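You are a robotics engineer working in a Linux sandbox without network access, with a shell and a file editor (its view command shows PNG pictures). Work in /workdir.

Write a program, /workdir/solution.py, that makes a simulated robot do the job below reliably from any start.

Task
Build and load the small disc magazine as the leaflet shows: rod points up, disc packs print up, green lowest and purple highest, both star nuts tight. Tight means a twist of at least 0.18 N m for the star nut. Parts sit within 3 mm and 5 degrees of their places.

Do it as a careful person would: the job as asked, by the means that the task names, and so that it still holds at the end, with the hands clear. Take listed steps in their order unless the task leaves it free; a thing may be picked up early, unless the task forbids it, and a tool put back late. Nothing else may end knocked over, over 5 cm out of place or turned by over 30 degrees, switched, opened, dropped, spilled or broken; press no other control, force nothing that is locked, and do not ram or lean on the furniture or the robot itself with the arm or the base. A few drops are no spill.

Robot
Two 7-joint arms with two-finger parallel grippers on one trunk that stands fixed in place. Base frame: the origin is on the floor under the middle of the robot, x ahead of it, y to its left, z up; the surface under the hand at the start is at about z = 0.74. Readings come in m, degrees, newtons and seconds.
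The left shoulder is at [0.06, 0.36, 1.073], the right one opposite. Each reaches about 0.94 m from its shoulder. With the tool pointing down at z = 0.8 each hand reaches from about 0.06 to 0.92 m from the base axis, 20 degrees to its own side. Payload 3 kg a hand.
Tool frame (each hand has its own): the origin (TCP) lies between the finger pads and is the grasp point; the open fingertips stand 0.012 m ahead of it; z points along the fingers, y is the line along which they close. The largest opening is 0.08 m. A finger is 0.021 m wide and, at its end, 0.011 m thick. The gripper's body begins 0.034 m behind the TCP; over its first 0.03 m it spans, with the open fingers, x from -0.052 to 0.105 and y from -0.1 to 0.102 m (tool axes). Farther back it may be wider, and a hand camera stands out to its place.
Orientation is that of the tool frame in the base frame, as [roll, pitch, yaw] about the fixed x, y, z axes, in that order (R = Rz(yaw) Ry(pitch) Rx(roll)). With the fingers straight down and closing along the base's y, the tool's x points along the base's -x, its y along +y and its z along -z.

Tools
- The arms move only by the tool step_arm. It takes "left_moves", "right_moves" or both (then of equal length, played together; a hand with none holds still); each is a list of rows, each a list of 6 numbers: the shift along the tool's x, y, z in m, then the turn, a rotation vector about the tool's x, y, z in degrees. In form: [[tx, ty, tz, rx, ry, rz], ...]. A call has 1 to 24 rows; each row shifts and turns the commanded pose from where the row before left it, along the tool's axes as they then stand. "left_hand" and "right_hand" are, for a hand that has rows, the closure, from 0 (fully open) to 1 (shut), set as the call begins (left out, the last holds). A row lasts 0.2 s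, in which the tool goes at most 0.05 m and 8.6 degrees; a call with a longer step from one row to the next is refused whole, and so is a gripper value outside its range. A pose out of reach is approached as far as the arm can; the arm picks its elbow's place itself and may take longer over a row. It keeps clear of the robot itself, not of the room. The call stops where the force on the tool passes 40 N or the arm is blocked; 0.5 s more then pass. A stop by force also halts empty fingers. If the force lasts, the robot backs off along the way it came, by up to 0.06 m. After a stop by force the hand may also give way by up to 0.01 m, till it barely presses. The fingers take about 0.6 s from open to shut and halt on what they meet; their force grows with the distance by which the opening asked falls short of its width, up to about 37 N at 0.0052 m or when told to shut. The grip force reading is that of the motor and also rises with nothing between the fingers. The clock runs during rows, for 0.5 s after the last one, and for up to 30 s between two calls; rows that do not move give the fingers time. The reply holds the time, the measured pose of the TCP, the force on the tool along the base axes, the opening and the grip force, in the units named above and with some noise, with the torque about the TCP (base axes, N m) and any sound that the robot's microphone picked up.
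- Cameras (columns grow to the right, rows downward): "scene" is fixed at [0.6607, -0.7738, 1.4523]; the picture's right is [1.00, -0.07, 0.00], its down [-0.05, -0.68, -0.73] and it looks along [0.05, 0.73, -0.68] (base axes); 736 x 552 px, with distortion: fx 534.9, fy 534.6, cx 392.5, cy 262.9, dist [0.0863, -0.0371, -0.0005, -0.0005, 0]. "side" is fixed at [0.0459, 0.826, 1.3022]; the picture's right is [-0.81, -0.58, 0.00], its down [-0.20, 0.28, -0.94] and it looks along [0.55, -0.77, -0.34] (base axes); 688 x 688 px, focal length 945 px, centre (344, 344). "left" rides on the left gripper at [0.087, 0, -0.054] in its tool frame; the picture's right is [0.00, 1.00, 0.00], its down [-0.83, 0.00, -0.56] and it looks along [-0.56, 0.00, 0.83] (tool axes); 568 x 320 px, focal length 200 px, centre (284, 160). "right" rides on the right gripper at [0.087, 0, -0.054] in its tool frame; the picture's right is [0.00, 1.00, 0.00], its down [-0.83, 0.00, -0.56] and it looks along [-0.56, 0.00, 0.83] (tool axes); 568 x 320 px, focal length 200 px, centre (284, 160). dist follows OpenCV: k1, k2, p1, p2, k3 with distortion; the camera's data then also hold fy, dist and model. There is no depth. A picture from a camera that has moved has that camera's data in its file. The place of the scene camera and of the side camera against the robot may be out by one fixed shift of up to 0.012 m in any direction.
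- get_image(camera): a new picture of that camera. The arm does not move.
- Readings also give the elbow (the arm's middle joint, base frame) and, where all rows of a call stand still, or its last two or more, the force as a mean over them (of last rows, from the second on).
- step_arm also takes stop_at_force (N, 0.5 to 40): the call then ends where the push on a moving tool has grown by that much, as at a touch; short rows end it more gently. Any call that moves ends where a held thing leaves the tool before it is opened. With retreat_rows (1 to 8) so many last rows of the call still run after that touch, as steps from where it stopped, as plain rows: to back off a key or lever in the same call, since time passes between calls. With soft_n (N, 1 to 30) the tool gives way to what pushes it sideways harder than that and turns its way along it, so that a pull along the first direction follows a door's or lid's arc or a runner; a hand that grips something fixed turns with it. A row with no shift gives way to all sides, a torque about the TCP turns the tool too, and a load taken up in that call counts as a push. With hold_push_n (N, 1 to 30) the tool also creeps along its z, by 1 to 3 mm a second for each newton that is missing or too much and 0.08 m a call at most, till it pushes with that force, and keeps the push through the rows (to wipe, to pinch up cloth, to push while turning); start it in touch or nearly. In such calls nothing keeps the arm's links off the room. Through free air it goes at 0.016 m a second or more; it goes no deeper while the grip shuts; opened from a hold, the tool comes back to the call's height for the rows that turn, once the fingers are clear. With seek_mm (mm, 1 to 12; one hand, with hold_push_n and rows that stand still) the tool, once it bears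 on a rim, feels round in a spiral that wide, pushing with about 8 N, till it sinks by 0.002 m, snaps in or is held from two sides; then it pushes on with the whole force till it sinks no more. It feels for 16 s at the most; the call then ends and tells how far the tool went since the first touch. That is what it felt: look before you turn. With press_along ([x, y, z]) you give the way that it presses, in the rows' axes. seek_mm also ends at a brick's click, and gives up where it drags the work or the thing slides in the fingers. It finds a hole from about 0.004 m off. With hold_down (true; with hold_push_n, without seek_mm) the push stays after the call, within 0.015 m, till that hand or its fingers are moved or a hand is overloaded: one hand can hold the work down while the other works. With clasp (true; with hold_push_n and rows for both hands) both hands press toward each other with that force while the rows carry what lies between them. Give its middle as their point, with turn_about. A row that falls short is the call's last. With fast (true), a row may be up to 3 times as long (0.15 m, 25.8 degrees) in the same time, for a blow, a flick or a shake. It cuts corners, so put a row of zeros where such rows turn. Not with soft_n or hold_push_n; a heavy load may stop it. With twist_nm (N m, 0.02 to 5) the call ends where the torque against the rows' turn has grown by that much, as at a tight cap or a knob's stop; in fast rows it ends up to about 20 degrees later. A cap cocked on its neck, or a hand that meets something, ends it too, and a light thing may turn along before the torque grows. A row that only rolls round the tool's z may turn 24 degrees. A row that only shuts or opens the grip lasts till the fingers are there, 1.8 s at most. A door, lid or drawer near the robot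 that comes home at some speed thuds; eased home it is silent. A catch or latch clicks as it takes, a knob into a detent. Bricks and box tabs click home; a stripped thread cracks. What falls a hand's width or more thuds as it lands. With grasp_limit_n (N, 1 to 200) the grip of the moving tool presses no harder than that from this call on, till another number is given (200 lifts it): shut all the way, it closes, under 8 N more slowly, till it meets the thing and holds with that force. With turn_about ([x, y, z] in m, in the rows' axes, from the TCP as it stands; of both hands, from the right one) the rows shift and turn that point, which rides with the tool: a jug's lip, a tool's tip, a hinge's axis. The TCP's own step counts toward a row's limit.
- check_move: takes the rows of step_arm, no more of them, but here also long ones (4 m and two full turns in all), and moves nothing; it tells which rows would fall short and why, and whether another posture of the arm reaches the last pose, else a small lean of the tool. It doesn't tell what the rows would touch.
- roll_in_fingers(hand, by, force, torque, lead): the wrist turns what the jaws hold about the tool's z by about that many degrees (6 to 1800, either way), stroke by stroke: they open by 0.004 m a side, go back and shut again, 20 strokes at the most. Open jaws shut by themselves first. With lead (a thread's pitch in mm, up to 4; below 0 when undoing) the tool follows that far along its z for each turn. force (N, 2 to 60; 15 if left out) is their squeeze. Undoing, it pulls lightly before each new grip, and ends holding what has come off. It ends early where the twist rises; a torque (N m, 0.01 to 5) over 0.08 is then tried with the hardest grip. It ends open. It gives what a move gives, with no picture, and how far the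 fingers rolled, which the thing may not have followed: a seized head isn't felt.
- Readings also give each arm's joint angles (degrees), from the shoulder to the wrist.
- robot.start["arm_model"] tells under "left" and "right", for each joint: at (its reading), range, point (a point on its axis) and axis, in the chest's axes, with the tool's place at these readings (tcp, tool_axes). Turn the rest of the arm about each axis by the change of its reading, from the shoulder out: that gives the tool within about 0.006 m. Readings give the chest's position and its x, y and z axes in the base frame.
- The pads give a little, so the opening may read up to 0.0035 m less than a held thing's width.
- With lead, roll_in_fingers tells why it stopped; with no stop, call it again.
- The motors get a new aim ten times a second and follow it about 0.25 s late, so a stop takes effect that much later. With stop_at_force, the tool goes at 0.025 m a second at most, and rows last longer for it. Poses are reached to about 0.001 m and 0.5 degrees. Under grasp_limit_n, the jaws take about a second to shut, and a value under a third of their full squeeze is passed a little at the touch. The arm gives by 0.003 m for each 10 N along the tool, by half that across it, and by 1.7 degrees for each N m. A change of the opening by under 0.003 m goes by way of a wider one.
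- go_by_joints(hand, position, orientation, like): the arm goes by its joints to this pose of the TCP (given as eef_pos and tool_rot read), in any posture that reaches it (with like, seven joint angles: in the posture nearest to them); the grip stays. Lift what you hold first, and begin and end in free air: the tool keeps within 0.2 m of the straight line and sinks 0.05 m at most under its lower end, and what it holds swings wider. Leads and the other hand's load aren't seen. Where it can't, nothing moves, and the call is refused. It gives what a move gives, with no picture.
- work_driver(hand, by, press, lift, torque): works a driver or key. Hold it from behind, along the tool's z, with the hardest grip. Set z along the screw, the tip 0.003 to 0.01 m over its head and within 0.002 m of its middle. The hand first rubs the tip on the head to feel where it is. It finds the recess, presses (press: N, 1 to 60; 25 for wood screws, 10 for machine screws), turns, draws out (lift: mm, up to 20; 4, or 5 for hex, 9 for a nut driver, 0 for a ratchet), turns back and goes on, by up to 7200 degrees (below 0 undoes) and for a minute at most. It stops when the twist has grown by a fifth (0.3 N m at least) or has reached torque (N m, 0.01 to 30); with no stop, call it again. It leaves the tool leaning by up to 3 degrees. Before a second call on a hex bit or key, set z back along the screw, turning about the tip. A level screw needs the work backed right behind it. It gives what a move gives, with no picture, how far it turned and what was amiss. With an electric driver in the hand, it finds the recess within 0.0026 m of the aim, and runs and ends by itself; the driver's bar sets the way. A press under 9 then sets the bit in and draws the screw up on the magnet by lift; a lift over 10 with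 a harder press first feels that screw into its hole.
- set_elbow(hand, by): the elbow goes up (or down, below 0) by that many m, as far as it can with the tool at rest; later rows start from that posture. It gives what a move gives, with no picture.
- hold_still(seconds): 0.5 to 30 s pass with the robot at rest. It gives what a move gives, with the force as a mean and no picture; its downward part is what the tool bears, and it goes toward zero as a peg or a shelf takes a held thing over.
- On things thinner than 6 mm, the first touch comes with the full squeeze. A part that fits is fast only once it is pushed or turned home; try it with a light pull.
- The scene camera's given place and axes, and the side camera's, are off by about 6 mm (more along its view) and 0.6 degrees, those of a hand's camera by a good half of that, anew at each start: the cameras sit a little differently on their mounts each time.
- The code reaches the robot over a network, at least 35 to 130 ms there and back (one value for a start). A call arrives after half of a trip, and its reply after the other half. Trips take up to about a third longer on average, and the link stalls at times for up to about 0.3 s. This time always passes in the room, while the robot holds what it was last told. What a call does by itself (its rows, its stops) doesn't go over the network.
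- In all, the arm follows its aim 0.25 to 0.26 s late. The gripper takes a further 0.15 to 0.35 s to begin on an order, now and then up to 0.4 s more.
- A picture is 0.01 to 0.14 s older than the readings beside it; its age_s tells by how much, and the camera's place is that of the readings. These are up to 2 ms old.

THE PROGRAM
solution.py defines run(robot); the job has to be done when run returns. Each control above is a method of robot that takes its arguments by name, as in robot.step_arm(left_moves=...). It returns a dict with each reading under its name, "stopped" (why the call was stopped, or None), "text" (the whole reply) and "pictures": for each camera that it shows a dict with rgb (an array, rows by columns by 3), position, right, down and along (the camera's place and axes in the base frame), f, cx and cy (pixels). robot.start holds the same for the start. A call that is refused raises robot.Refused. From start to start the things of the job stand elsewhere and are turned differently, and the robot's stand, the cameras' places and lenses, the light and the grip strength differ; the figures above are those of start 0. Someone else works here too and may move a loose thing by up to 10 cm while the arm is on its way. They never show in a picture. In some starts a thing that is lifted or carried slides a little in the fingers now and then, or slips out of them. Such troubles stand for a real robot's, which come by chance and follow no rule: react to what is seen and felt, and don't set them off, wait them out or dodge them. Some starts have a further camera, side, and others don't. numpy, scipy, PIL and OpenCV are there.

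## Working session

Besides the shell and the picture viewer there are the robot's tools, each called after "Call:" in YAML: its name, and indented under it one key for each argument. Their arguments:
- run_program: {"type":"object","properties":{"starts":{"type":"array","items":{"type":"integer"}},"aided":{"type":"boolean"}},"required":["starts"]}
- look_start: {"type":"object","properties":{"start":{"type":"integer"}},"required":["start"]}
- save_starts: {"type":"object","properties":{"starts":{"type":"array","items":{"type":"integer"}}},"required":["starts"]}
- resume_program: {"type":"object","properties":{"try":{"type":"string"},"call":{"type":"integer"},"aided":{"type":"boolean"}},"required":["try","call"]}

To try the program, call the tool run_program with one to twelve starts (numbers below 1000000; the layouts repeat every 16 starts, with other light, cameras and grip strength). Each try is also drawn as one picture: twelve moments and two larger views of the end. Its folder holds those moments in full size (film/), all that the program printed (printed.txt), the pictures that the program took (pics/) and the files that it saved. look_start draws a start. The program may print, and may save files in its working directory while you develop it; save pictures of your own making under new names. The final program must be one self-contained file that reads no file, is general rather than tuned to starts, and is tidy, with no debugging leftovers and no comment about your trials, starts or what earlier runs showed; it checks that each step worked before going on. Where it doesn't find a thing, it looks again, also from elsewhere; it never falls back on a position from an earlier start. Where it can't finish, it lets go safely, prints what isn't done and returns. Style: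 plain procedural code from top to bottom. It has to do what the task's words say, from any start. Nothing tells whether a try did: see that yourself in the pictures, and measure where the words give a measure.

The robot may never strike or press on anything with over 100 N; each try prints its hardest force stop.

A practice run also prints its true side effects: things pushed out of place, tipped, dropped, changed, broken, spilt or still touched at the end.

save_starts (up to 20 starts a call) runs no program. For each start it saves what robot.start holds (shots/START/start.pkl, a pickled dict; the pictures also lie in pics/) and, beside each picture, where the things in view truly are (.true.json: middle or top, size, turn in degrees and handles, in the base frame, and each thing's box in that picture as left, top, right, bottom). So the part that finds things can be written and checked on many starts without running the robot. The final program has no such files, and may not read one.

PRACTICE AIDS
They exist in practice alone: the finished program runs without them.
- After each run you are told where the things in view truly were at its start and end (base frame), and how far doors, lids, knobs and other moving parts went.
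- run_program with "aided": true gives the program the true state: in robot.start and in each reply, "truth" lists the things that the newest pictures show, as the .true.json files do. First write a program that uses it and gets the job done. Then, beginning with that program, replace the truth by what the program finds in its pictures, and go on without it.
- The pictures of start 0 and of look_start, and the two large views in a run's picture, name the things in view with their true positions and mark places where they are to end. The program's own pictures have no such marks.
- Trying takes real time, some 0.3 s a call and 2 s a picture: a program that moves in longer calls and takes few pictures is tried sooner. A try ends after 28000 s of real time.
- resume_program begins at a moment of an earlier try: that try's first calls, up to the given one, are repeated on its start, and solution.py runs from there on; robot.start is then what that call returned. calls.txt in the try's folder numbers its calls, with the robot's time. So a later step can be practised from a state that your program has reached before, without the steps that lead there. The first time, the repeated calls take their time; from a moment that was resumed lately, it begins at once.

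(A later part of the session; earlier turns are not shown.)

```bash
cd /workdir; cat runs/020_start50/dbg.txt | cut -c1-260; echo; cat runs/020_start51/dbg.txt | head -3 | cut -c1-250; grep -h "seated\|real time\|roll" runs/020_start48/dbg.txt runs/020_start52/dbg.txt | cut -c1-60 | tr '\n' ';'
```

```text
[23] DBG base left [0.7304 0.0694 0.74  ] -0.04 [0.8, 0.85, 0.89, 0.75, 0.89, 0.89, 0.9, 0.87] [-0.8 -0.3  3.1 -0.5  4.2 -1.4  1. ]
[36] DBG base right [0.7301 0.0699 0.74  ] -0.04 [0.92, 0.84, 0.88, 0.73, 0.88, 0.9, 0.9, 0.89] [-2.5 -2.   3.   5.1 -1.2 -0.1 -3.6]
[36] DBG drag nut 1 left [  0.604   0.043   0.769  -0.941  -0.339 -70.169] [-0.   -0.05  0.  ]
[39] DBG measure nut 1 [-0.2  0.2] 0.94
[43] DBG DRAGGED nut 1 1 from [0.604 0.044 0.74 ] expected [ 0.604 -0.006  0.74 ] [  0.603  -0.006   0.77   -0.684  -0.46  -70.099] [0.4, 0.9, 3.5] chest axes: [[1.0, 0.0, 0.0001], [0.0, 1.0, 0.0], [-0.0001, 0.0, 1.0]]
[58] DBG search nut 1 [ 0.603 -0.006  0.752] [0.86 0.63 0.57 0.53 0.22 0.26] [0.6042 0.0024 0.7519] [-0. -0.  1.]
[58] DBG FOUND nut 1 [0.6042 0.0024 0.7519] tilt 0.0 truth [{'centre': [0.604, 0.002, 0.749], 'yaw': 130.0, 'tilt': 0, 'foot_top_z': [0.74, 0.758]}]
[58] DBG drag green right [ 0.667 -0.044  0.766  0.924 -0.383 67.464] [-0.025 -0.043  0.   ]
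[60] DBG measure green [-0.4 -0.3] 1.0
[64] DBG DRAGGED green 1 from [ 0.667 -0.045  0.74 ] expected [ 0.642 -0.088  0.74 ] [ 0.643 -0.088  0.767  0.593 -0.137 67.501] [0.3, 1.3, 2.7] chest axes: [[1.0, 0.0, 0.0001], [0.0, 1.0, 0.0], [-0.0001, 0.0, 1.0]]
[78] DBG search green [ 0.642 -0.088  0.747] [1.   1.   0.92 1.   0.19] [ 0.6493 -0.0765  0.7469] [0. 0. 1.]
[78] DBG FOUND green [ 0.6493 -0.0765  0.7469] tilt 0.0 truth [{'centre': [0.649, -0.077, 0.747], 'yaw': -142.0, 'tilt': 0, 'foot_top_z': [0.74, 0.755]}]
[78] DBG drag plate left [  0.69    0.349   0.766  -0.655  -0.755 -40.935] [-0.05  0.    0.  ]
[81] DBG measure plate [-0.2  0.1] 1.0
[86] DBG DRAGGED plate 1 from [0.69 0.35 0.74] expected [0.64 0.35 0.74] [  0.642   0.349   0.766  -0.853  -0.981 -41.   ] [0.3, 0.3, 2.9] chest axes: [[1.0, 0.0, 0.0001], [0.0, 1.0, 0.0], [-0.0001, 0.0, 1.0]]
[100] DBG search plate [0.639 0.35  0.753] [0.92 0.15] [0.661  0.3502 0.7528] [-0. -0.  1.]
[100] DBG FOUND plate [0.661  0.3502 0.7528] tilt 0.0 truth [{'centre': [0.66, 0.35, 0.747], 'yaw': 102.0, 'tilt': 0, 'foot_top_z': [0.74, 0.754]}]
[100] DBG drag ring right [ 0.646 -0.38   0.761  0.661 -0.751 41.347] [0.   0.05 0.  ]
[102] DBG measure ring [0.  0.3] 1.0
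[107] DBG DRAGGED ring 1 from [ 0.657 -0.346  0.74 ] expected [ 0.657 -0.296  0.74 ] [ 0.646 -0.329  0.762  0.783 -1.043 41.299] [0.9, -0.5, 3.3] chest axes: [[1.0, 0.0, 0.0001], [0.0, 1.0, 0.0], [-0.0001, 0.0, 1.0]]
[121] DBG search ring [ 0.657 -0.296  0.745] [1.   1.   1.   0.74 0.08] [ 0.6599 -0.3187  0.7446] [-0.  0.  1.]
[121] DBG FOUND ring [ 0.6599 -0.3187  0.7446] tilt 0.0 truth [{'centre': [0.66, -0.319, 0.745], 'yaw': -111.0, 'tilt': 0, 'foot_top_z': [0.74, 0.75]}]
[121] DBG drag nut 2 left [   0.715    0.247    0.773   15.582  -42.216 -159.74 ] [-0.043 -0.025  0.   ]
[123] DBG measure nut 2 [0.1 0.3] 1.0
[128] DBG DRAGGED nut 2 45 from [0.716 0.247 0.74 ] expected [0.673 0.222 0.74 ] [   0.671    0.221    0.766   15.612  -42.205 -159.7  ] [-0.5, 0.1, 0.6] chest axes: [[1.0, 0.0, 0.0001], [0.0, 1.0, 0.0], [-0.0001, 0.0, 1.0]]
[143] DBG search nut 2 [0.673 0.223 0.752] [0.7  0.96 0.96 0.7  0.1  0.27] [0.6944 0.2364 0.7546] [-0.687 -0.394  0.611]
[143] DBG FOUND nut 2 [0.6944 0.2364 0.7546] tilt 52.3 truth [{'centre': [0.696, 0.238, 0.753], 'yaw': 61.0, 'tilt': 49, 'foot_top_z': [0.732, 0.773]}]
[143] DBG drag red left [   0.644    0.115    0.77    13.362  -42.971 -162.727] [-0.043 -0.025  0.   ]
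[146] DBG measure red [-0.6  0.1] 1.0
[151] DBG DRAGGED red 45 from [0.645 0.115 0.74 ] expected [0.601 0.09  0.74 ] [   0.6      0.089    0.772   13.062  -43.168 -162.766] [-0.4, 1.3, 2.4] chest axes: [[1.0, 0.0, 0.0], [0.0, 1.0, 0.0], [0.0, 0.0, 1.0]]
[166] DBG search red [0.601 0.09  0.747] [0.93 0.99 0.95 0.99 0.12] [0.6204 0.102  0.7469] [0. 0. 1.]
[166] DBG FOUND red [0.6204 0.102  0.7469] tilt 0.0 truth [{'centre': [0.62, 0.103, 0.747], 'yaw': -61.0, 'tilt': 0, 'foot_top_z': [0.74, 0.755]}]
[166] DBG drag cylinder left [  0.565   0.29    0.801  -0.741  -0.671 -47.837] [ 0.043 -0.025  0.   ]
[168] DBG measure cylinder [-0.2  0.4] 1.0
[172] DBG DRAGGED cylinder 1 from [0.564 0.29  0.74 ] expected [0.608 0.265 0.74 ] [  0.61    0.264   0.794  -0.726  -0.39  -47.701] [0.5, -0.3, 0.2] chest axes: [[1.0, 0.0, 0.0], [0.0, 1.0, 0.0], [0.0, 0.0, 1.0]]
[186] DBG search cylinder [0.607 0.266 0.758] [0.82 0.84 0.16] [0.5897 0.2767 0.7525] [ 0.877 -0.48  -0.   ]
[186] DBG FOUND cylinder [0.5897 0.2767 0.7525] tilt 90.0 truth [{'centre': [0.596, 0.273, 0.753], 'yaw': 61.0, 'tilt': 90, 'foot_top_z': [0.735, 0.771]}]
[186] DBG real time 853 cwd /workdir/runs/020_start50

[23] DBG base left [ 0.7304 -0.0305  0.74  ] 0.01 [0.8, 0.83, 0.87, 0.77, 0.88, 0.89, 0.91, 0.88] [-1.1  1.8  4.6 -0.8 10.9 -1.6  0.8]
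[36] ERROR Traceback (most recent call last):
  File "/workdir/dev.py", line 64, in main
[64] DBG seated cylinder 0.68;[87] DBG seated plate 0.62;[149] DBG seated rod 4 0.68;[174] DBG seated rod 3 0.57;[200] DBG seated rod 2 0.37;[223] DBG seated rod 1 0.76;[249] DBG seated green 0.53;[273] DBG seated red 0.73;[299] DBG seated purple 0.75;[345] DBG seated ring 0.99;[370] DBG roll ['time: 656.6', 'fingers rolled: 1060.0', 'st;[371] DBG roll ['time: 722.1', 'fingers rolled: 900.0', 'str;[372] DBG roll ['time: 757.7', 'fingers rolled: 209.0', 'str;[375] DBG seated nut 1 0.8;[394] DBG roll ['time: 852.7', 'fingers rolled: 1050.0', 'st;[395] DBG roll ['time: 918.1', 'fingers rolled: 900.0', 'str;[396] DBG roll ['time: 965.1', 'fingers rolled: 234.0', 'str;[399] DBG seated nut 2 0.8;[400] DBG real time 1120 cwd /workdir/runs/020_start48;[61] DBG seated cylinder 0.65;[146] DBG seated plate 0.61;[190] DBG seated rod 1 0.58;[211] DBG seated rod 4 0.65;[237] DBG seated rod 2 0.61;[262] DBG seated rod 3 0.66;[285] DBG seated green 0.8;[310] DBG seated red 0.73;[333] DBG seated purple 0.77;[354] DBG seated ring 0.77;[373] DBG roll ['time: 713.0', 'fingers rolled: 1050.0', 'st;[374] DBG roll ['time: 777.3', 'fingers rolled: 900.0', 'str;[375] DBG roll ['time: 813.5', 'fingers rolled: 209.0', 'str;[378] DBG seated nut 2 0.68;[379] DBG real time 1117 cwd /workdir/runs/020_start52;
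```

```bash
cd /workdir && grep -H "FOUND" runs/020_start{49,52,53,54,55,56,57,60,62}/dbg.txt | sed 's/runs.020_start//; s/dbg.txt//; s/DBG FOUND//' | cut -c1-210; cat v/r1.txt | grep -c . ; grep STUCK v/r1.txt | cut -c1-200
```

```text
49/:[70]  cylinder [0.7316 0.1697 0.7774] tilt 180.0 truth [{'centre': [0.73, 0.17, 0.772], 'yaw': 43.0, 'tilt': 0, 'foot_top_z': [0.748, 0.797]}]
49/:[105]  cylinder [0.7304 0.1696 0.7655] tilt 0.0 truth [{'centre': [0.73, 0.17, 0.772], 'yaw': 43.0, 'tilt': 0, 'foot_top_z': [0.748, 0.797]}]
49/:[207]  nut 1 [0.6159 0.331  0.7519] tilt 0.0 truth [{'centre': [0.616, 0.331, 0.749], 'yaw': 78.0, 'tilt': 0, 'foot_top_z': [0.74, 0.758]}]
49/:[258]  rod 2 [0.7882 0.3929 0.797 ] tilt 180.0 truth [{'centre': [0.788, 0.393, 0.801], 'yaw': -87.0, 'tilt': 0, 'foot_top_z': [0.748, 0.854]}]
52/:[85]  plate [ 0.8051 -0.0544  0.7528] tilt 0.0 truth [{'centre': [0.805, -0.054, 0.747], 'yaw': 130.0, 'tilt': 0, 'foot_top_z': [0.74, 0.754]}]
53/:[69]  cylinder [0.7301 0.0695 0.7655] tilt 0.0 truth [{'centre': [0.73, 0.07, 0.772], 'yaw': -154.0, 'tilt': 0, 'foot_top_z': [0.748, 0.797]}]
53/:[126]  ring [0.6156 0.2986 0.7446] tilt 0.0 truth [{'centre': [0.616, 0.299, 0.745], 'yaw': 120.0, 'tilt': 0, 'foot_top_z': [0.74, 0.75]}]
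53/:[140]  rod 1 [0.8169 0.2466 0.797 ] tilt 180.0 truth [{'centre': [0.817, 0.247, 0.801], 'yaw': -120.0, 'tilt': 0, 'foot_top_z': [0.748, 0.854]}]
54/:[68]  cylinder [0.7793 0.2934 0.7565] tilt 0.0 truth [{'centre': [0.779, 0.293, 0.764], 'yaw': 178.0, 'tilt': 0, 'foot_top_z': [0.74, 0.789]}]
54/:[113]  cylinder [0.7214 0.2193 0.7525] tilt 90.0 truth [{'centre': [0.718, 0.225, 0.753], 'yaw': -148.0, 'tilt': 90, 'foot_top_z': [0.735, 0.771]}]
54/:[181]  cylinder [0.7274 0.3127 0.7525] tilt 90.0 truth [{'centre': [0.723, 0.317, 0.753], 'yaw': -137.0, 'tilt': 90, 'foot_top_z': [0.735, 0.771]}]
55/:[138]  rod 3 [ 0.701  -0.1469  0.7688] tilt 90.0 truth [{'centre': [0.698, -0.095, 0.773], 'yaw': -96.0, 'tilt': 90, 'foot_top_z': [0.766, 0.78]}]
56/:[107]  plate [ 0.7297 -0.0301  0.7975] tilt 0.0 truth [{'centre': [0.73, -0.031, 0.792], 'yaw': 125.0, 'tilt': 0, 'foot_top_z': [0.785, 0.799]}]
56/:[143]  green [0.6146 0.0913 0.7469] tilt 0.0 truth [{'centre': [0.614, 0.091, 0.747], 'yaw': -117.0, 'tilt': 0, 'foot_top_z': [0.74, 0.755]}]
56/:[203]  nut 2 [0.692  0.2841 0.7519] tilt 0.0 truth [{'centre': [0.692, 0.284, 0.749], 'yaw': 12.0, 'tilt': 0, 'foot_top_z': [0.74, 0.758]}]
56/:[360]  rod 3 [0.6917 0.1778 0.745 ] tilt 90.0 truth [{'centre': [0.693, 0.181, 0.745], 'yaw': -2.0, 'tilt': 90, 'foot_top_z': [0.738, 0.752]}]
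56/:[376]  rod 3 [0.6947 0.1779 0.745 ] tilt 90.0 truth [{'centre': [0.693, 0.181, 0.745], 'yaw': -2.0, 'tilt': 90, 'foot_top_z': [0.738, 0.752]}]
56/:[437]  rod 3 [ 0.9827 -0.2796  0.8092] tilt 90.0 truth [{'centre': [0.748, -0.005, 0.801], 'yaw': -81.0, 'tilt': 0, 'foot_top_z': [0.748, 0.854]}]
57/:[136]  plate [ 0.568  -0.13    0.7552] tilt 5.9 truth [{'centre': [0.569, -0.131, 0.747], 'yaw': 138.0, 'tilt': 0, 'foot_top_z': [0.74, 0.754]}]
57/:[215]  ring [ 0.8643 -0.2134  0.7446] tilt 0.0 truth [{'centre': [0.864, -0.214, 0.745], 'yaw': 114.0, 'tilt': 0, 'foot_top_z': [0.74, 0.75]}]
57/:[360]  rod 3 [ 0.6904 -0.1148  0.7664] tilt 90.0 truth [{'centre': [0.699, -0.055, 0.753], 'yaw': -68.0, 'tilt': 90, 'foot_top_z': [0.746, 0.76]}]
57/:[457]  rod 3 [ 1.0097 -0.2536  0.7582] tilt 90.0 truth [{'centre': [0.748, -0.156, 0.801], 'yaw': -110.0, 'tilt': 0, 'foot_top_z': [0.748, 0.854]}]
60/:[66]  cylinder [ 0.7387 -0.0357  0.7808] tilt 90.0 truth [{'centre': [0.735, -0.042, 0.781], 'yaw': -30.0, 'tilt': 90, 'foot_top_z': [0.764, 0.798]}]
62/:[139]  nut 2 [ 0.7441 -0.1524  0.7519] tilt 0.0 truth [{'centre': [0.745, -0.153, 0.749], 'yaw': -47.0, 'tilt': 0, 'foot_top_z': [0.74, 0.758]}]
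62/:[170]  rod 4 [0.8081 0.3314 0.797 ] tilt 180.0 truth [{'centre': [0.808, 0.331, 0.801], 'yaw': -76.0, 'tilt': 0, 'foot_top_z': [0.748, 0.854]}]
62/:[365]  rod 4 [0.7012 0.0123 0.7682] tilt 90.0 truth [{'centre': [0.643, 0.226, 0.745], 'yaw': 2.0, 'tilt': 90, 'foot_top_z': [0.738, 0.752]}]
40
4 18 STUCK There is no way to take the plate.
9 61 SHIFT cylinder:l e3.2 l0 y-51>l0 y-70 to [0.62 0.12]; SHIFT plate:l e3.2 l0 y-59>l0 y-70 to [0.62 0.14]; rod 1:l e1.4 l35 y-54>l35 y-75; STUCK There is no way to take the green.
17 126 DRAG cylinder [ 0.05 -0.03  0.  ] [  1.  -0. -90.]; STUCK There is no way to take the cylinder.
21 71 SHIFT cylinder:l e1.8 l10 y-9>l10 y-50 to [0.62 0.32]; STUCK There is no way to take the plate.
23 42 STUCK There is no way to take the cylinder.
30 31 STUCK There is no way to take the nut.
```

```bash
cd /workdir && ls && wc -l p?.py && cat mk.sh && cat p1.py
```

```text
__pycache__
ba0.py
data.py
dev.py
dev_solution.py
devlib.py
exp1.py
exp2.py
geo.py
handviz.py
harness.py
lost.py
mk.sh
modes.json
motion.py
moved.py
old
ortho.py
p1.py
p2.py
p3.py
p4.py
p5.py
p6.py
pics
pp.py
prog.py
prog_v1.py
runs
safe_v1.py
sheet.py
shots
showlog.py
slides.py
solution.py
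start0
t.py
t1.py
t10.py
t11.py
t12.py
t2.py
t3.py
t4.py
t5.py
t6.py
t7.py
t8.py
t9.py
tab.py
touches.py
v
viz.py
  325 p1.py
  163 p2.py
  201 p3.py
  256 p4.py
  268 p5.py
  270 p6.py
    7 pp.py
 1490 total
#!/bin/sh
cd /workdir; cat p[0-9].py > prog.py
"""Builds and loads the small disc magazine: lift cylinder, lift plate, four guide rods,
the green, red and purple disc packs, the ring plate and two star nuts."""
import itertools

import cv2
import numpy as np
from numpy.linalg import inv, norm
from scipy.spatial.transform import Rotation

# ---------------------------------------------------------------- the robot

HANDS = {"left": 1, "right": -1}
OTHER = {"left": "right", "right": "left"}
ARM, WRIST_OFFSET, HAND_LENGTH = 0.716, 0.088, 0.207
OPEN = 0.08
STILL = [0.0] * 6
UP = np.array([0, 0, 1.0])
DOWN = np.diag([-1.0, 1, -1, 1])

# ---------------------------------------------------------------- the parts

TABLE = 0.74
ROD_HOLES = [(x, y) for x in (0.018, -0.018) for y in (0.0255, -0.0255)]
POSTS = [(0, -0.052), (0, 0.052)]
BLOCK_HOLES = {"rod 1": -0.069, "rod 2": -0.023, "rod 3": 0.023, "rod 4": 0.069}
PACKS = ("green", "red", "purple")
LOOSE = ("block", "ring", *PACKS, "plate", "cylinder", "nut 1", "nut 2")
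STEPS = ("cylinder", "plate", "rod", "rod", "rod", "rod", *PACKS, "ring", "nut", "nut")

# How the colour changes across an outline, from outside to inside; ANY takes every change.
LIGHT, DARK, ANY = (0.4, 0.4, 0.4), (-0.4, -0.4, -0.4), (0, 0, 0)
PALE, BLUE, YELLOW, GREEN, RED, PURPLE = (-0.3, 0, 1), (-1, 0, 1), (1, 0, -1), (-1, 1, 0), (1, -1, 0), (0, -1, 1)

# Each part is a list of upright prisms: x, y, half length, half width, corner radius, foot, top, edge colour.
# A prism without height is an outline on a face that looks up; one without a colour is not looked for.
SHAPES = {
    "base": [(0, 0, 0.0497, 0.0897, 0.004, 0.0005, 0.007, DARK), (0, 0, 0.0341, 0.0662, 0.004, 0.0272, 0.0272, LIGHT),
             (0, 0, 0.0133, 0.0133, 0.0133, 0.0265, 0.0265, DARK)]
            + [(x, y, 0.0054, 0.0054, 0.0054, 0.0267, 0.0267, DARK) for x, y in ROD_HOLES]
            + [(x, y, 0.007, 0.007, 0.007, 0.07, 0.105, ANY) for x, y in POSTS]
            + [(x, y, 0.0027, 0.0027, 0.0027, 0.105, 0.1205, ANY) for x, y in POSTS],
    "block": [(0, 0, 0.095, 0.03, 0.004, 0.0274, 0.0274, PALE)],
    "rod": [(0, 0, 0.005, 0.005, 0.005, 0, 0.098, ANY), (0, 0, 0.003, 0.003, 0.003, 0.098, 0.106, None)],
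    "cylinder": [(0, 0, 0.0125, 0.0125, 0.0125, 0.001, 0.034, BLUE), (0, 0, 0.0089, 0.0089, 0.0089, 0.0355, 0.0355, YELLOW),
                 (0, 0, 0.004, 0.004, 0.004, 0.037, 0.049, None)],
    "plate": [(0, 0, 0.0245, 0.0245, 0.0245, 0.0128, 0.0128, PALE), (0, 0, 0.0048, 0.0048, 0.0048, 0.0134, 0.0134, DARK),
              (0, 0, 0.0245, 0.0245, 0.0245, 0, 0.0134, None)],
    "green": [(0, 0, 0.0246, 0.0246, 0.0246, 0.0006, 0.0143, GREEN)],
    "red": [(0, 0, 0.0246, 0.0246, 0.0246, 0.0006, 0.0143, RED)],
    "purple": [(0, 0, 0.0246, 0.0246, 0.0246, 0.0006, 0.0143, PURPLE)],
    "ring": [(0, 0, 0.0286, 0.0656, 0.008, 0, 0.0091, DARK)],
    "nut": [(0, 0, 0.0135, 0.0135, 0.0135, 0.0065, 0.0172, RED), (0, 0, 0.0032, 0.0032, 0.0032, 0.0172, 0.0172, DARK),
            (0, 0, 0.0095, 0.0095, 0.0095, 0, 0.0065, None)],
}

# Colours as log(red / green) and log(blue / green), taken against the wood of the table.
HUES = {"wood": (0, 0), "grey": (-0.15, 0.29), "blue": (-0.32, 0.78), "green": (-0.68, -0.04),
        "red": (0.75, 0.24), "purple": (0.16, 0.83), "orange": (0.48, -0.34)}

state = {}


class Mishap(Exception):
    """A step went wrong and is to be begun again."""


class Stuck(Exception):
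    """The job cannot be finished."""


def call(name, **arguments):
    reply = getattr(state["robot"], name)(**arguments)
    if "left_eef_pos" in reply:
        state["reading"] = reply
    return reply


def reading(hand, name):
    return state["reading"][hand + "_" + name]


def kind_of(name):
    return name.split()[0]


# ---------------------------------------------------------------- geometry
# Frames are 4 x 4 matrices, or stacks of them. A part's origin is the middle of its underside.

def unit(vectors):
    return vectors / (norm(vectors, axis=-1, keepdims=True) + 1e-12)


def rotated(vectors):
    """Frames at the origin, turned by rotation vectors in degrees."""
    vectors = np.array(vectors, float)
    frames = np.tile(np.eye(4), vectors.shape[:-1] + (1, 1))
    frames[..., :3, :3] = Rotation.from_rotvec(vectors.reshape(-1, 3), degrees=True).as_matrix().reshape(vectors.shape + (3,))
    return frames


def turn(axis, degrees):
    return rotated(np.multiply.outer(degrees, np.eye(3)["xyz".index(axis)]))


def shifted(frames, by):
    offsets = np.zeros(np.shape(by)[:-1] + (4, 4))
    offsets[..., :3, 3] = by
    return frames + offsets


def upright(x, y, z=0.0, yaw=0.0):
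    return shifted(turn("z", yaw), (x, y, z))


def at_height(frame, z):
    return shifted(frame, (z - frame[2, 3]) * UP)


def heading(frames):
    return np.degrees(np.arctan2(frames[..., 1, 0], frames[..., 0, 0]))


def is_upright(frame):
    return frame[2, 2] > 0.9999


def carried(frames, points):
    return np.asarray(points) @ np.swapaxes(frames[..., :3, :3], -1, -2) + frames[..., None, :3, 3]


def outside(x, y, half_x, half_y, radius):
    """Signed distance from the outline of a rounded rectangle."""
    x, y = np.abs(x) - half_x + radius, np.abs(y) - half_y + radius
    return np.hypot(np.maximum(x, 0), np.maximum(y, 0)) + np.minimum(np.maximum(x, y), 0) - radius


def rim(half_x, half_y, radius):
    """Points and outward normals along a rounded rectangle."""
    angles = np.linspace(0, 2 * np.pi, int(18 + 1000 * radius), endpoint=False)
    normals = np.c_[np.cos(angles), np.sin(angles)]
    if radius == half_x == half_y:
        return normals * radius, normals
    points, normals = [], []
    for side in (-1, 1):
        points += [(side * half_x, y) for y in np.linspace(-1, 1, int(600 * half_y)) * (half_y - radius)]
        normals += [(side, 0)] * (len(points) - len(normals))
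        points += [(x, side * half_y) for x in np.linspace(-1, 1, int(600 * half_x)) * (half_x - radius)]
        normals += [(0, side)] * (len(points) - len(normals))
    return np.array(points), np.array(normals, float)


def skin(kind):
    """Points on the sides of a loose part."""
    points = []
    for _, _, half_x, half_y, radius, foot, top, _ in SHAPES[kind]:
        around = rim(half_x, half_y, radius)[0]
        if top > foot:
            points += [(*point, z) for index, z in enumerate(np.linspace(foot, top, int((top - foot) / 0.007) + 2))
                       for point in around[index % 4::4]]
    return np.array(points)


def tool_of(hand):
    angles = Rotation.from_euler("xyz", reading(hand, "tool_rot"), degrees=True)
    return shifted(rotated(angles.as_rotvec(degrees=True)), reading(hand, "eef_pos"))


def shoulder(hand):
    return np.add(state["robot"].start["chest position"], state["robot"].start["arm_model"][hand]["point"][0])


def bearing(hand, places):
    away = np.asarray(places)[..., :2] - shoulder(hand)[:2]
    return np.degrees(np.arctan2(away[..., 1], away[..., 0]))


def as_poses(hand, tools, last_joint=-45):
    """Tool frames as x, y, z, lean about x and y, and yaw on the turn that puts the last joint nearest to that angle."""
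    axis = tools[..., :3, 2]
    lean = unit(np.cross(axis, UP)) * np.degrees(np.arccos(np.clip(-axis[..., 2:], -1, 1)))
    middle = bearing(hand, tools[..., :3, 3]) + HANDS[hand] * last_joint
    yaw = middle + (heading(rotated(-lean) @ tools @ DOWN) - middle + 180) % 360 - 180
    return np.concatenate([tools[..., :3, 3], lean[..., :2], yaw[..., None]], -1)


def as_tools(poses):
    poses = np.asarray(poses, float)
    return shifted(rotated(poses[..., 3:] * (1, 1, 0)) @ turn("z", poses[..., 5]) @ DOWN, poses[..., :3])


def wrist(hand, tools):
    axis = tools[..., :3, 2]
    flange = tools[..., :3, 3] - HAND_LENGTH * axis
    return flange - WRIST_OFFSET * unit(np.cross(axis, np.cross(flange - shoulder(hand), axis)))


def spare_reach(hand, tools):
    return ARM - norm(wrist(hand, tools) - shoulder(hand), axis=-1)


def within_reach(hand, tools, spare):
    """The tool frames, drawn in toward the shoulder where the arm is too short for them."""
    inward = unit((shoulder(hand) - tools[..., :3, 3]) * (1, 1, 0))
    for _ in range(3):
        tools = shifted(tools, inward * np.maximum(spare - spare_reach(hand, tools), 0)[..., None])
    return tools


# ---------------------------------------------------------------- pictures

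def finger_corners(width):
    return [np.array([(x, side * (width / 2 + out), z) for x in (-0.0105, 0.0105)
                      for out, z in ((0, 0.012), (0.011, 0.012), (0, -0.034), (0.026, -0.034))]) for side in (-1, 1)]


def lens(view):
    """Place, axes and zoom of a view's camera, corrected by what is known of its mount."""
    mount = state["mounts"].get(view["hand"], np.zeros(7))
    return (view["position"] + view["axes"] @ mount[:3],
            view["axes"] @ Rotation.from_rotvec(mount[3:6]).as_matrix(), 1 + mount[6])


def project(view, points):
    eye, axes, zoom = lens(view)
    local = (points - eye) @ axes
    flat = local[..., :2] / np.maximum(local[..., 2:], 1e-3)
    square = np.minimum(np.sum(flat ** 2, -1, keepdims=True), 1)
    return view["centre"] + zoom * view["focal"] * flat * (1 + view["dist"][0] * square + view["dist"][1] * square ** 2)


def sample(image, pixels, method=cv2.INTER_LINEAR):
    return cv2.remap(image, np.float32(np.clip(pixels, -9, 9999)), None, method)


def paint(mask, view, points, margin):
    """Clears the part of a picture's mask that the hull of the points covers, with a margin in pixels."""
    hull = cv2.convexHull(np.int32(np.clip(project(view, points), -9999, 9999) + 0.5))
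    cv2.fillPoly(mask, [hull], 0)
    cv2.polylines(mask, [hull], True, 0, 2 * margin)


def as_view(hand, picture):
    rgb = np.float32(picture["rgb"])
    logs = np.log(rgb + 8)
    hue = (logs[..., [0, 2]] - logs[..., 1:2]).reshape(-1, 2)
    warm = (np.abs(hue[:, 0] - 0.18) < 0.17) & (np.abs(hue[:, 1] + 0.36) < 0.2)
    view = {"hand": hand, "maps": {}, "rgb": cv2.GaussianBlur(rgb, (0, 0), 0.7), "position": np.array(picture["position"]),
            "axes": Rotation.from_matrix(np.c_[picture["right"], picture["down"], picture["along"]]).as_matrix(),
            "focal": np.array([picture["f"], picture.get("fy", picture["f"])]), "dist": picture.get("dist", (0, 0)),
            "centre": np.array([picture["cx"], picture["cy"]]) - 0.5, "clear": np.zeros(rgb.shape[:2], np.float32),
            "wood": np.median(logs.reshape(-1, 3)[warm] if warm.any() else logs.reshape(-1, 3), axis=0)}
    view["clear"][2:-20, 2:-2] = 1
    for corners in finger_corners(reading(hand, "width")):
        paint(view["clear"], view, carried(tool_of(hand), corners), 3 if hand in state["mounts"] else 15)
    return view


def look(hand):
    return as_view(hand, call("get_image", camera=hand)["pictures"][hand])


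def colour_masks(view, rgb):
    """One mask for each colour, from pixels of that view."""
    logs = np.log(rgb + 8) - view["wood"]
    hue = logs[..., [0, 2]] - logs[..., 1:2]
    nearest = np.argmin([np.sum((hue - colour) ** 2, -1) for colour in HUES.values()], axis=0)
    black = (logs.mean(-1) < -0.75) & (nearest < 2)
    return dict({name: ~black & (nearest == index) for index, name in enumerate(HUES)}, black=black)


# ---------------------------------------------------------------- finding upright parts roughly, by colour and size

CELL = 0.003
MAP_X, MAP_Y = np.meshgrid(np.arange(0.42, 1.12, CELL), np.arange(-0.78, 0.78, CELL), indexing="ij")

# For each part: its colour, the height at which that is mapped, the turns to try and the least score.
SEARCH = {"base": ("black", 0.007, range(-90, 90, 6), 0.45), "block": ("grey", 0.02, range(0, 180, 6), 0.5),
          "ring": ("black", 0.007, range(0, 180, 6), 0.5), "plate": ("grey", 0.011, [0], 0.55),
          "cylinder": ("blue", 0.02, [0], 0.2), "nut": ("orange", 0.013, [0], 0.35),
          **{colour: (colour, 0.011, [0], 0.35) for colour in PACKS}}


def colour_maps(view, height):
    """The view as seen from straight above at that height over the table, as one mask for each colour."""
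    pixels = project(view, np.dstack([MAP_X, MAP_Y, np.full_like(MAP_X, TABLE + height)]))
    clear = sample(view["clear"], pixels) > 0.5
    return {name: np.float32(clear & mask) for name, mask in colour_masks(view, sample(view["rgb"], pixels)).items()}


def stencils(kind, yaw):
    """Weights that score a part's colour against its surroundings, and the band around the part."""
    size = SHAPES[kind][0][2:5]
    cells = int((np.hypot(*size[:2]) + 0.016) / CELL)
    across, along = np.mgrid[-cells:cells + 1, -cells:cells + 1] * CELL
    x, y = np.moveaxis(np.dstack([across, along]) @ turn("z", yaw)[:2, :2], -1, 0)
    edge = outside(x, y, *size)
    body, band = edge < -0.001, (edge > 0.004) & (edge < 0.016)
    core = {"base": outside(x, y, 0.0343, 0.0663, 0), "ring": np.hypot(x, y) - 0.021}.get(kind)
    if core is None:
        weights = body / body.sum() - band / band.sum()
    else:
        body, hole = body & (core > 0.002), core < -0.005
        weights = body / body.sum() - 0.6 * band / band.sum() - 0.6 * hole / hole.sum()
    return np.float32(weights), np.float32(band / band.sum())


def candidates(kind, view):
    """The likeliest places of a part on the table in one view, as (score, frame)."""
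    colour, height, yaws, least = SEARCH[kind]
    if height not in view["maps"]:
        view["maps"][height] = colour_maps(view, height)
    maps = view["maps"][height]
    scores = np.array([cv2.filter2D(maps[colour], -1, stencils(kind, yaw)[0], borderType=cv2.BORDER_CONSTANT) for yaw in yaws])
    best, found = scores.max(0), []
    for _ in range(8):
        cell = np.unravel_index(best.argmax(), best.shape)
        if best[cell] < least:
            break
        yaw = yaws[scores[:, cell[0], cell[1]].argmax()]
        band = stencils(kind, yaw)[1]
        wood = np.sum(band * cv2.getRectSubPix(maps["wood"], band.shape, (float(cell[1]), float(cell[0]))))
        if wood > 0.2:
            found.append((best[cell] + 0.2 * wood, upright(MAP_X[cell], MAP_Y[cell], TABLE, yaw)))
        best[np.hypot(MAP_X - MAP_X[cell], MAP_Y - MAP_Y[cell]) < 1.7 * max(SHAPES[kind][0][2:4])] = 0
    return found
```

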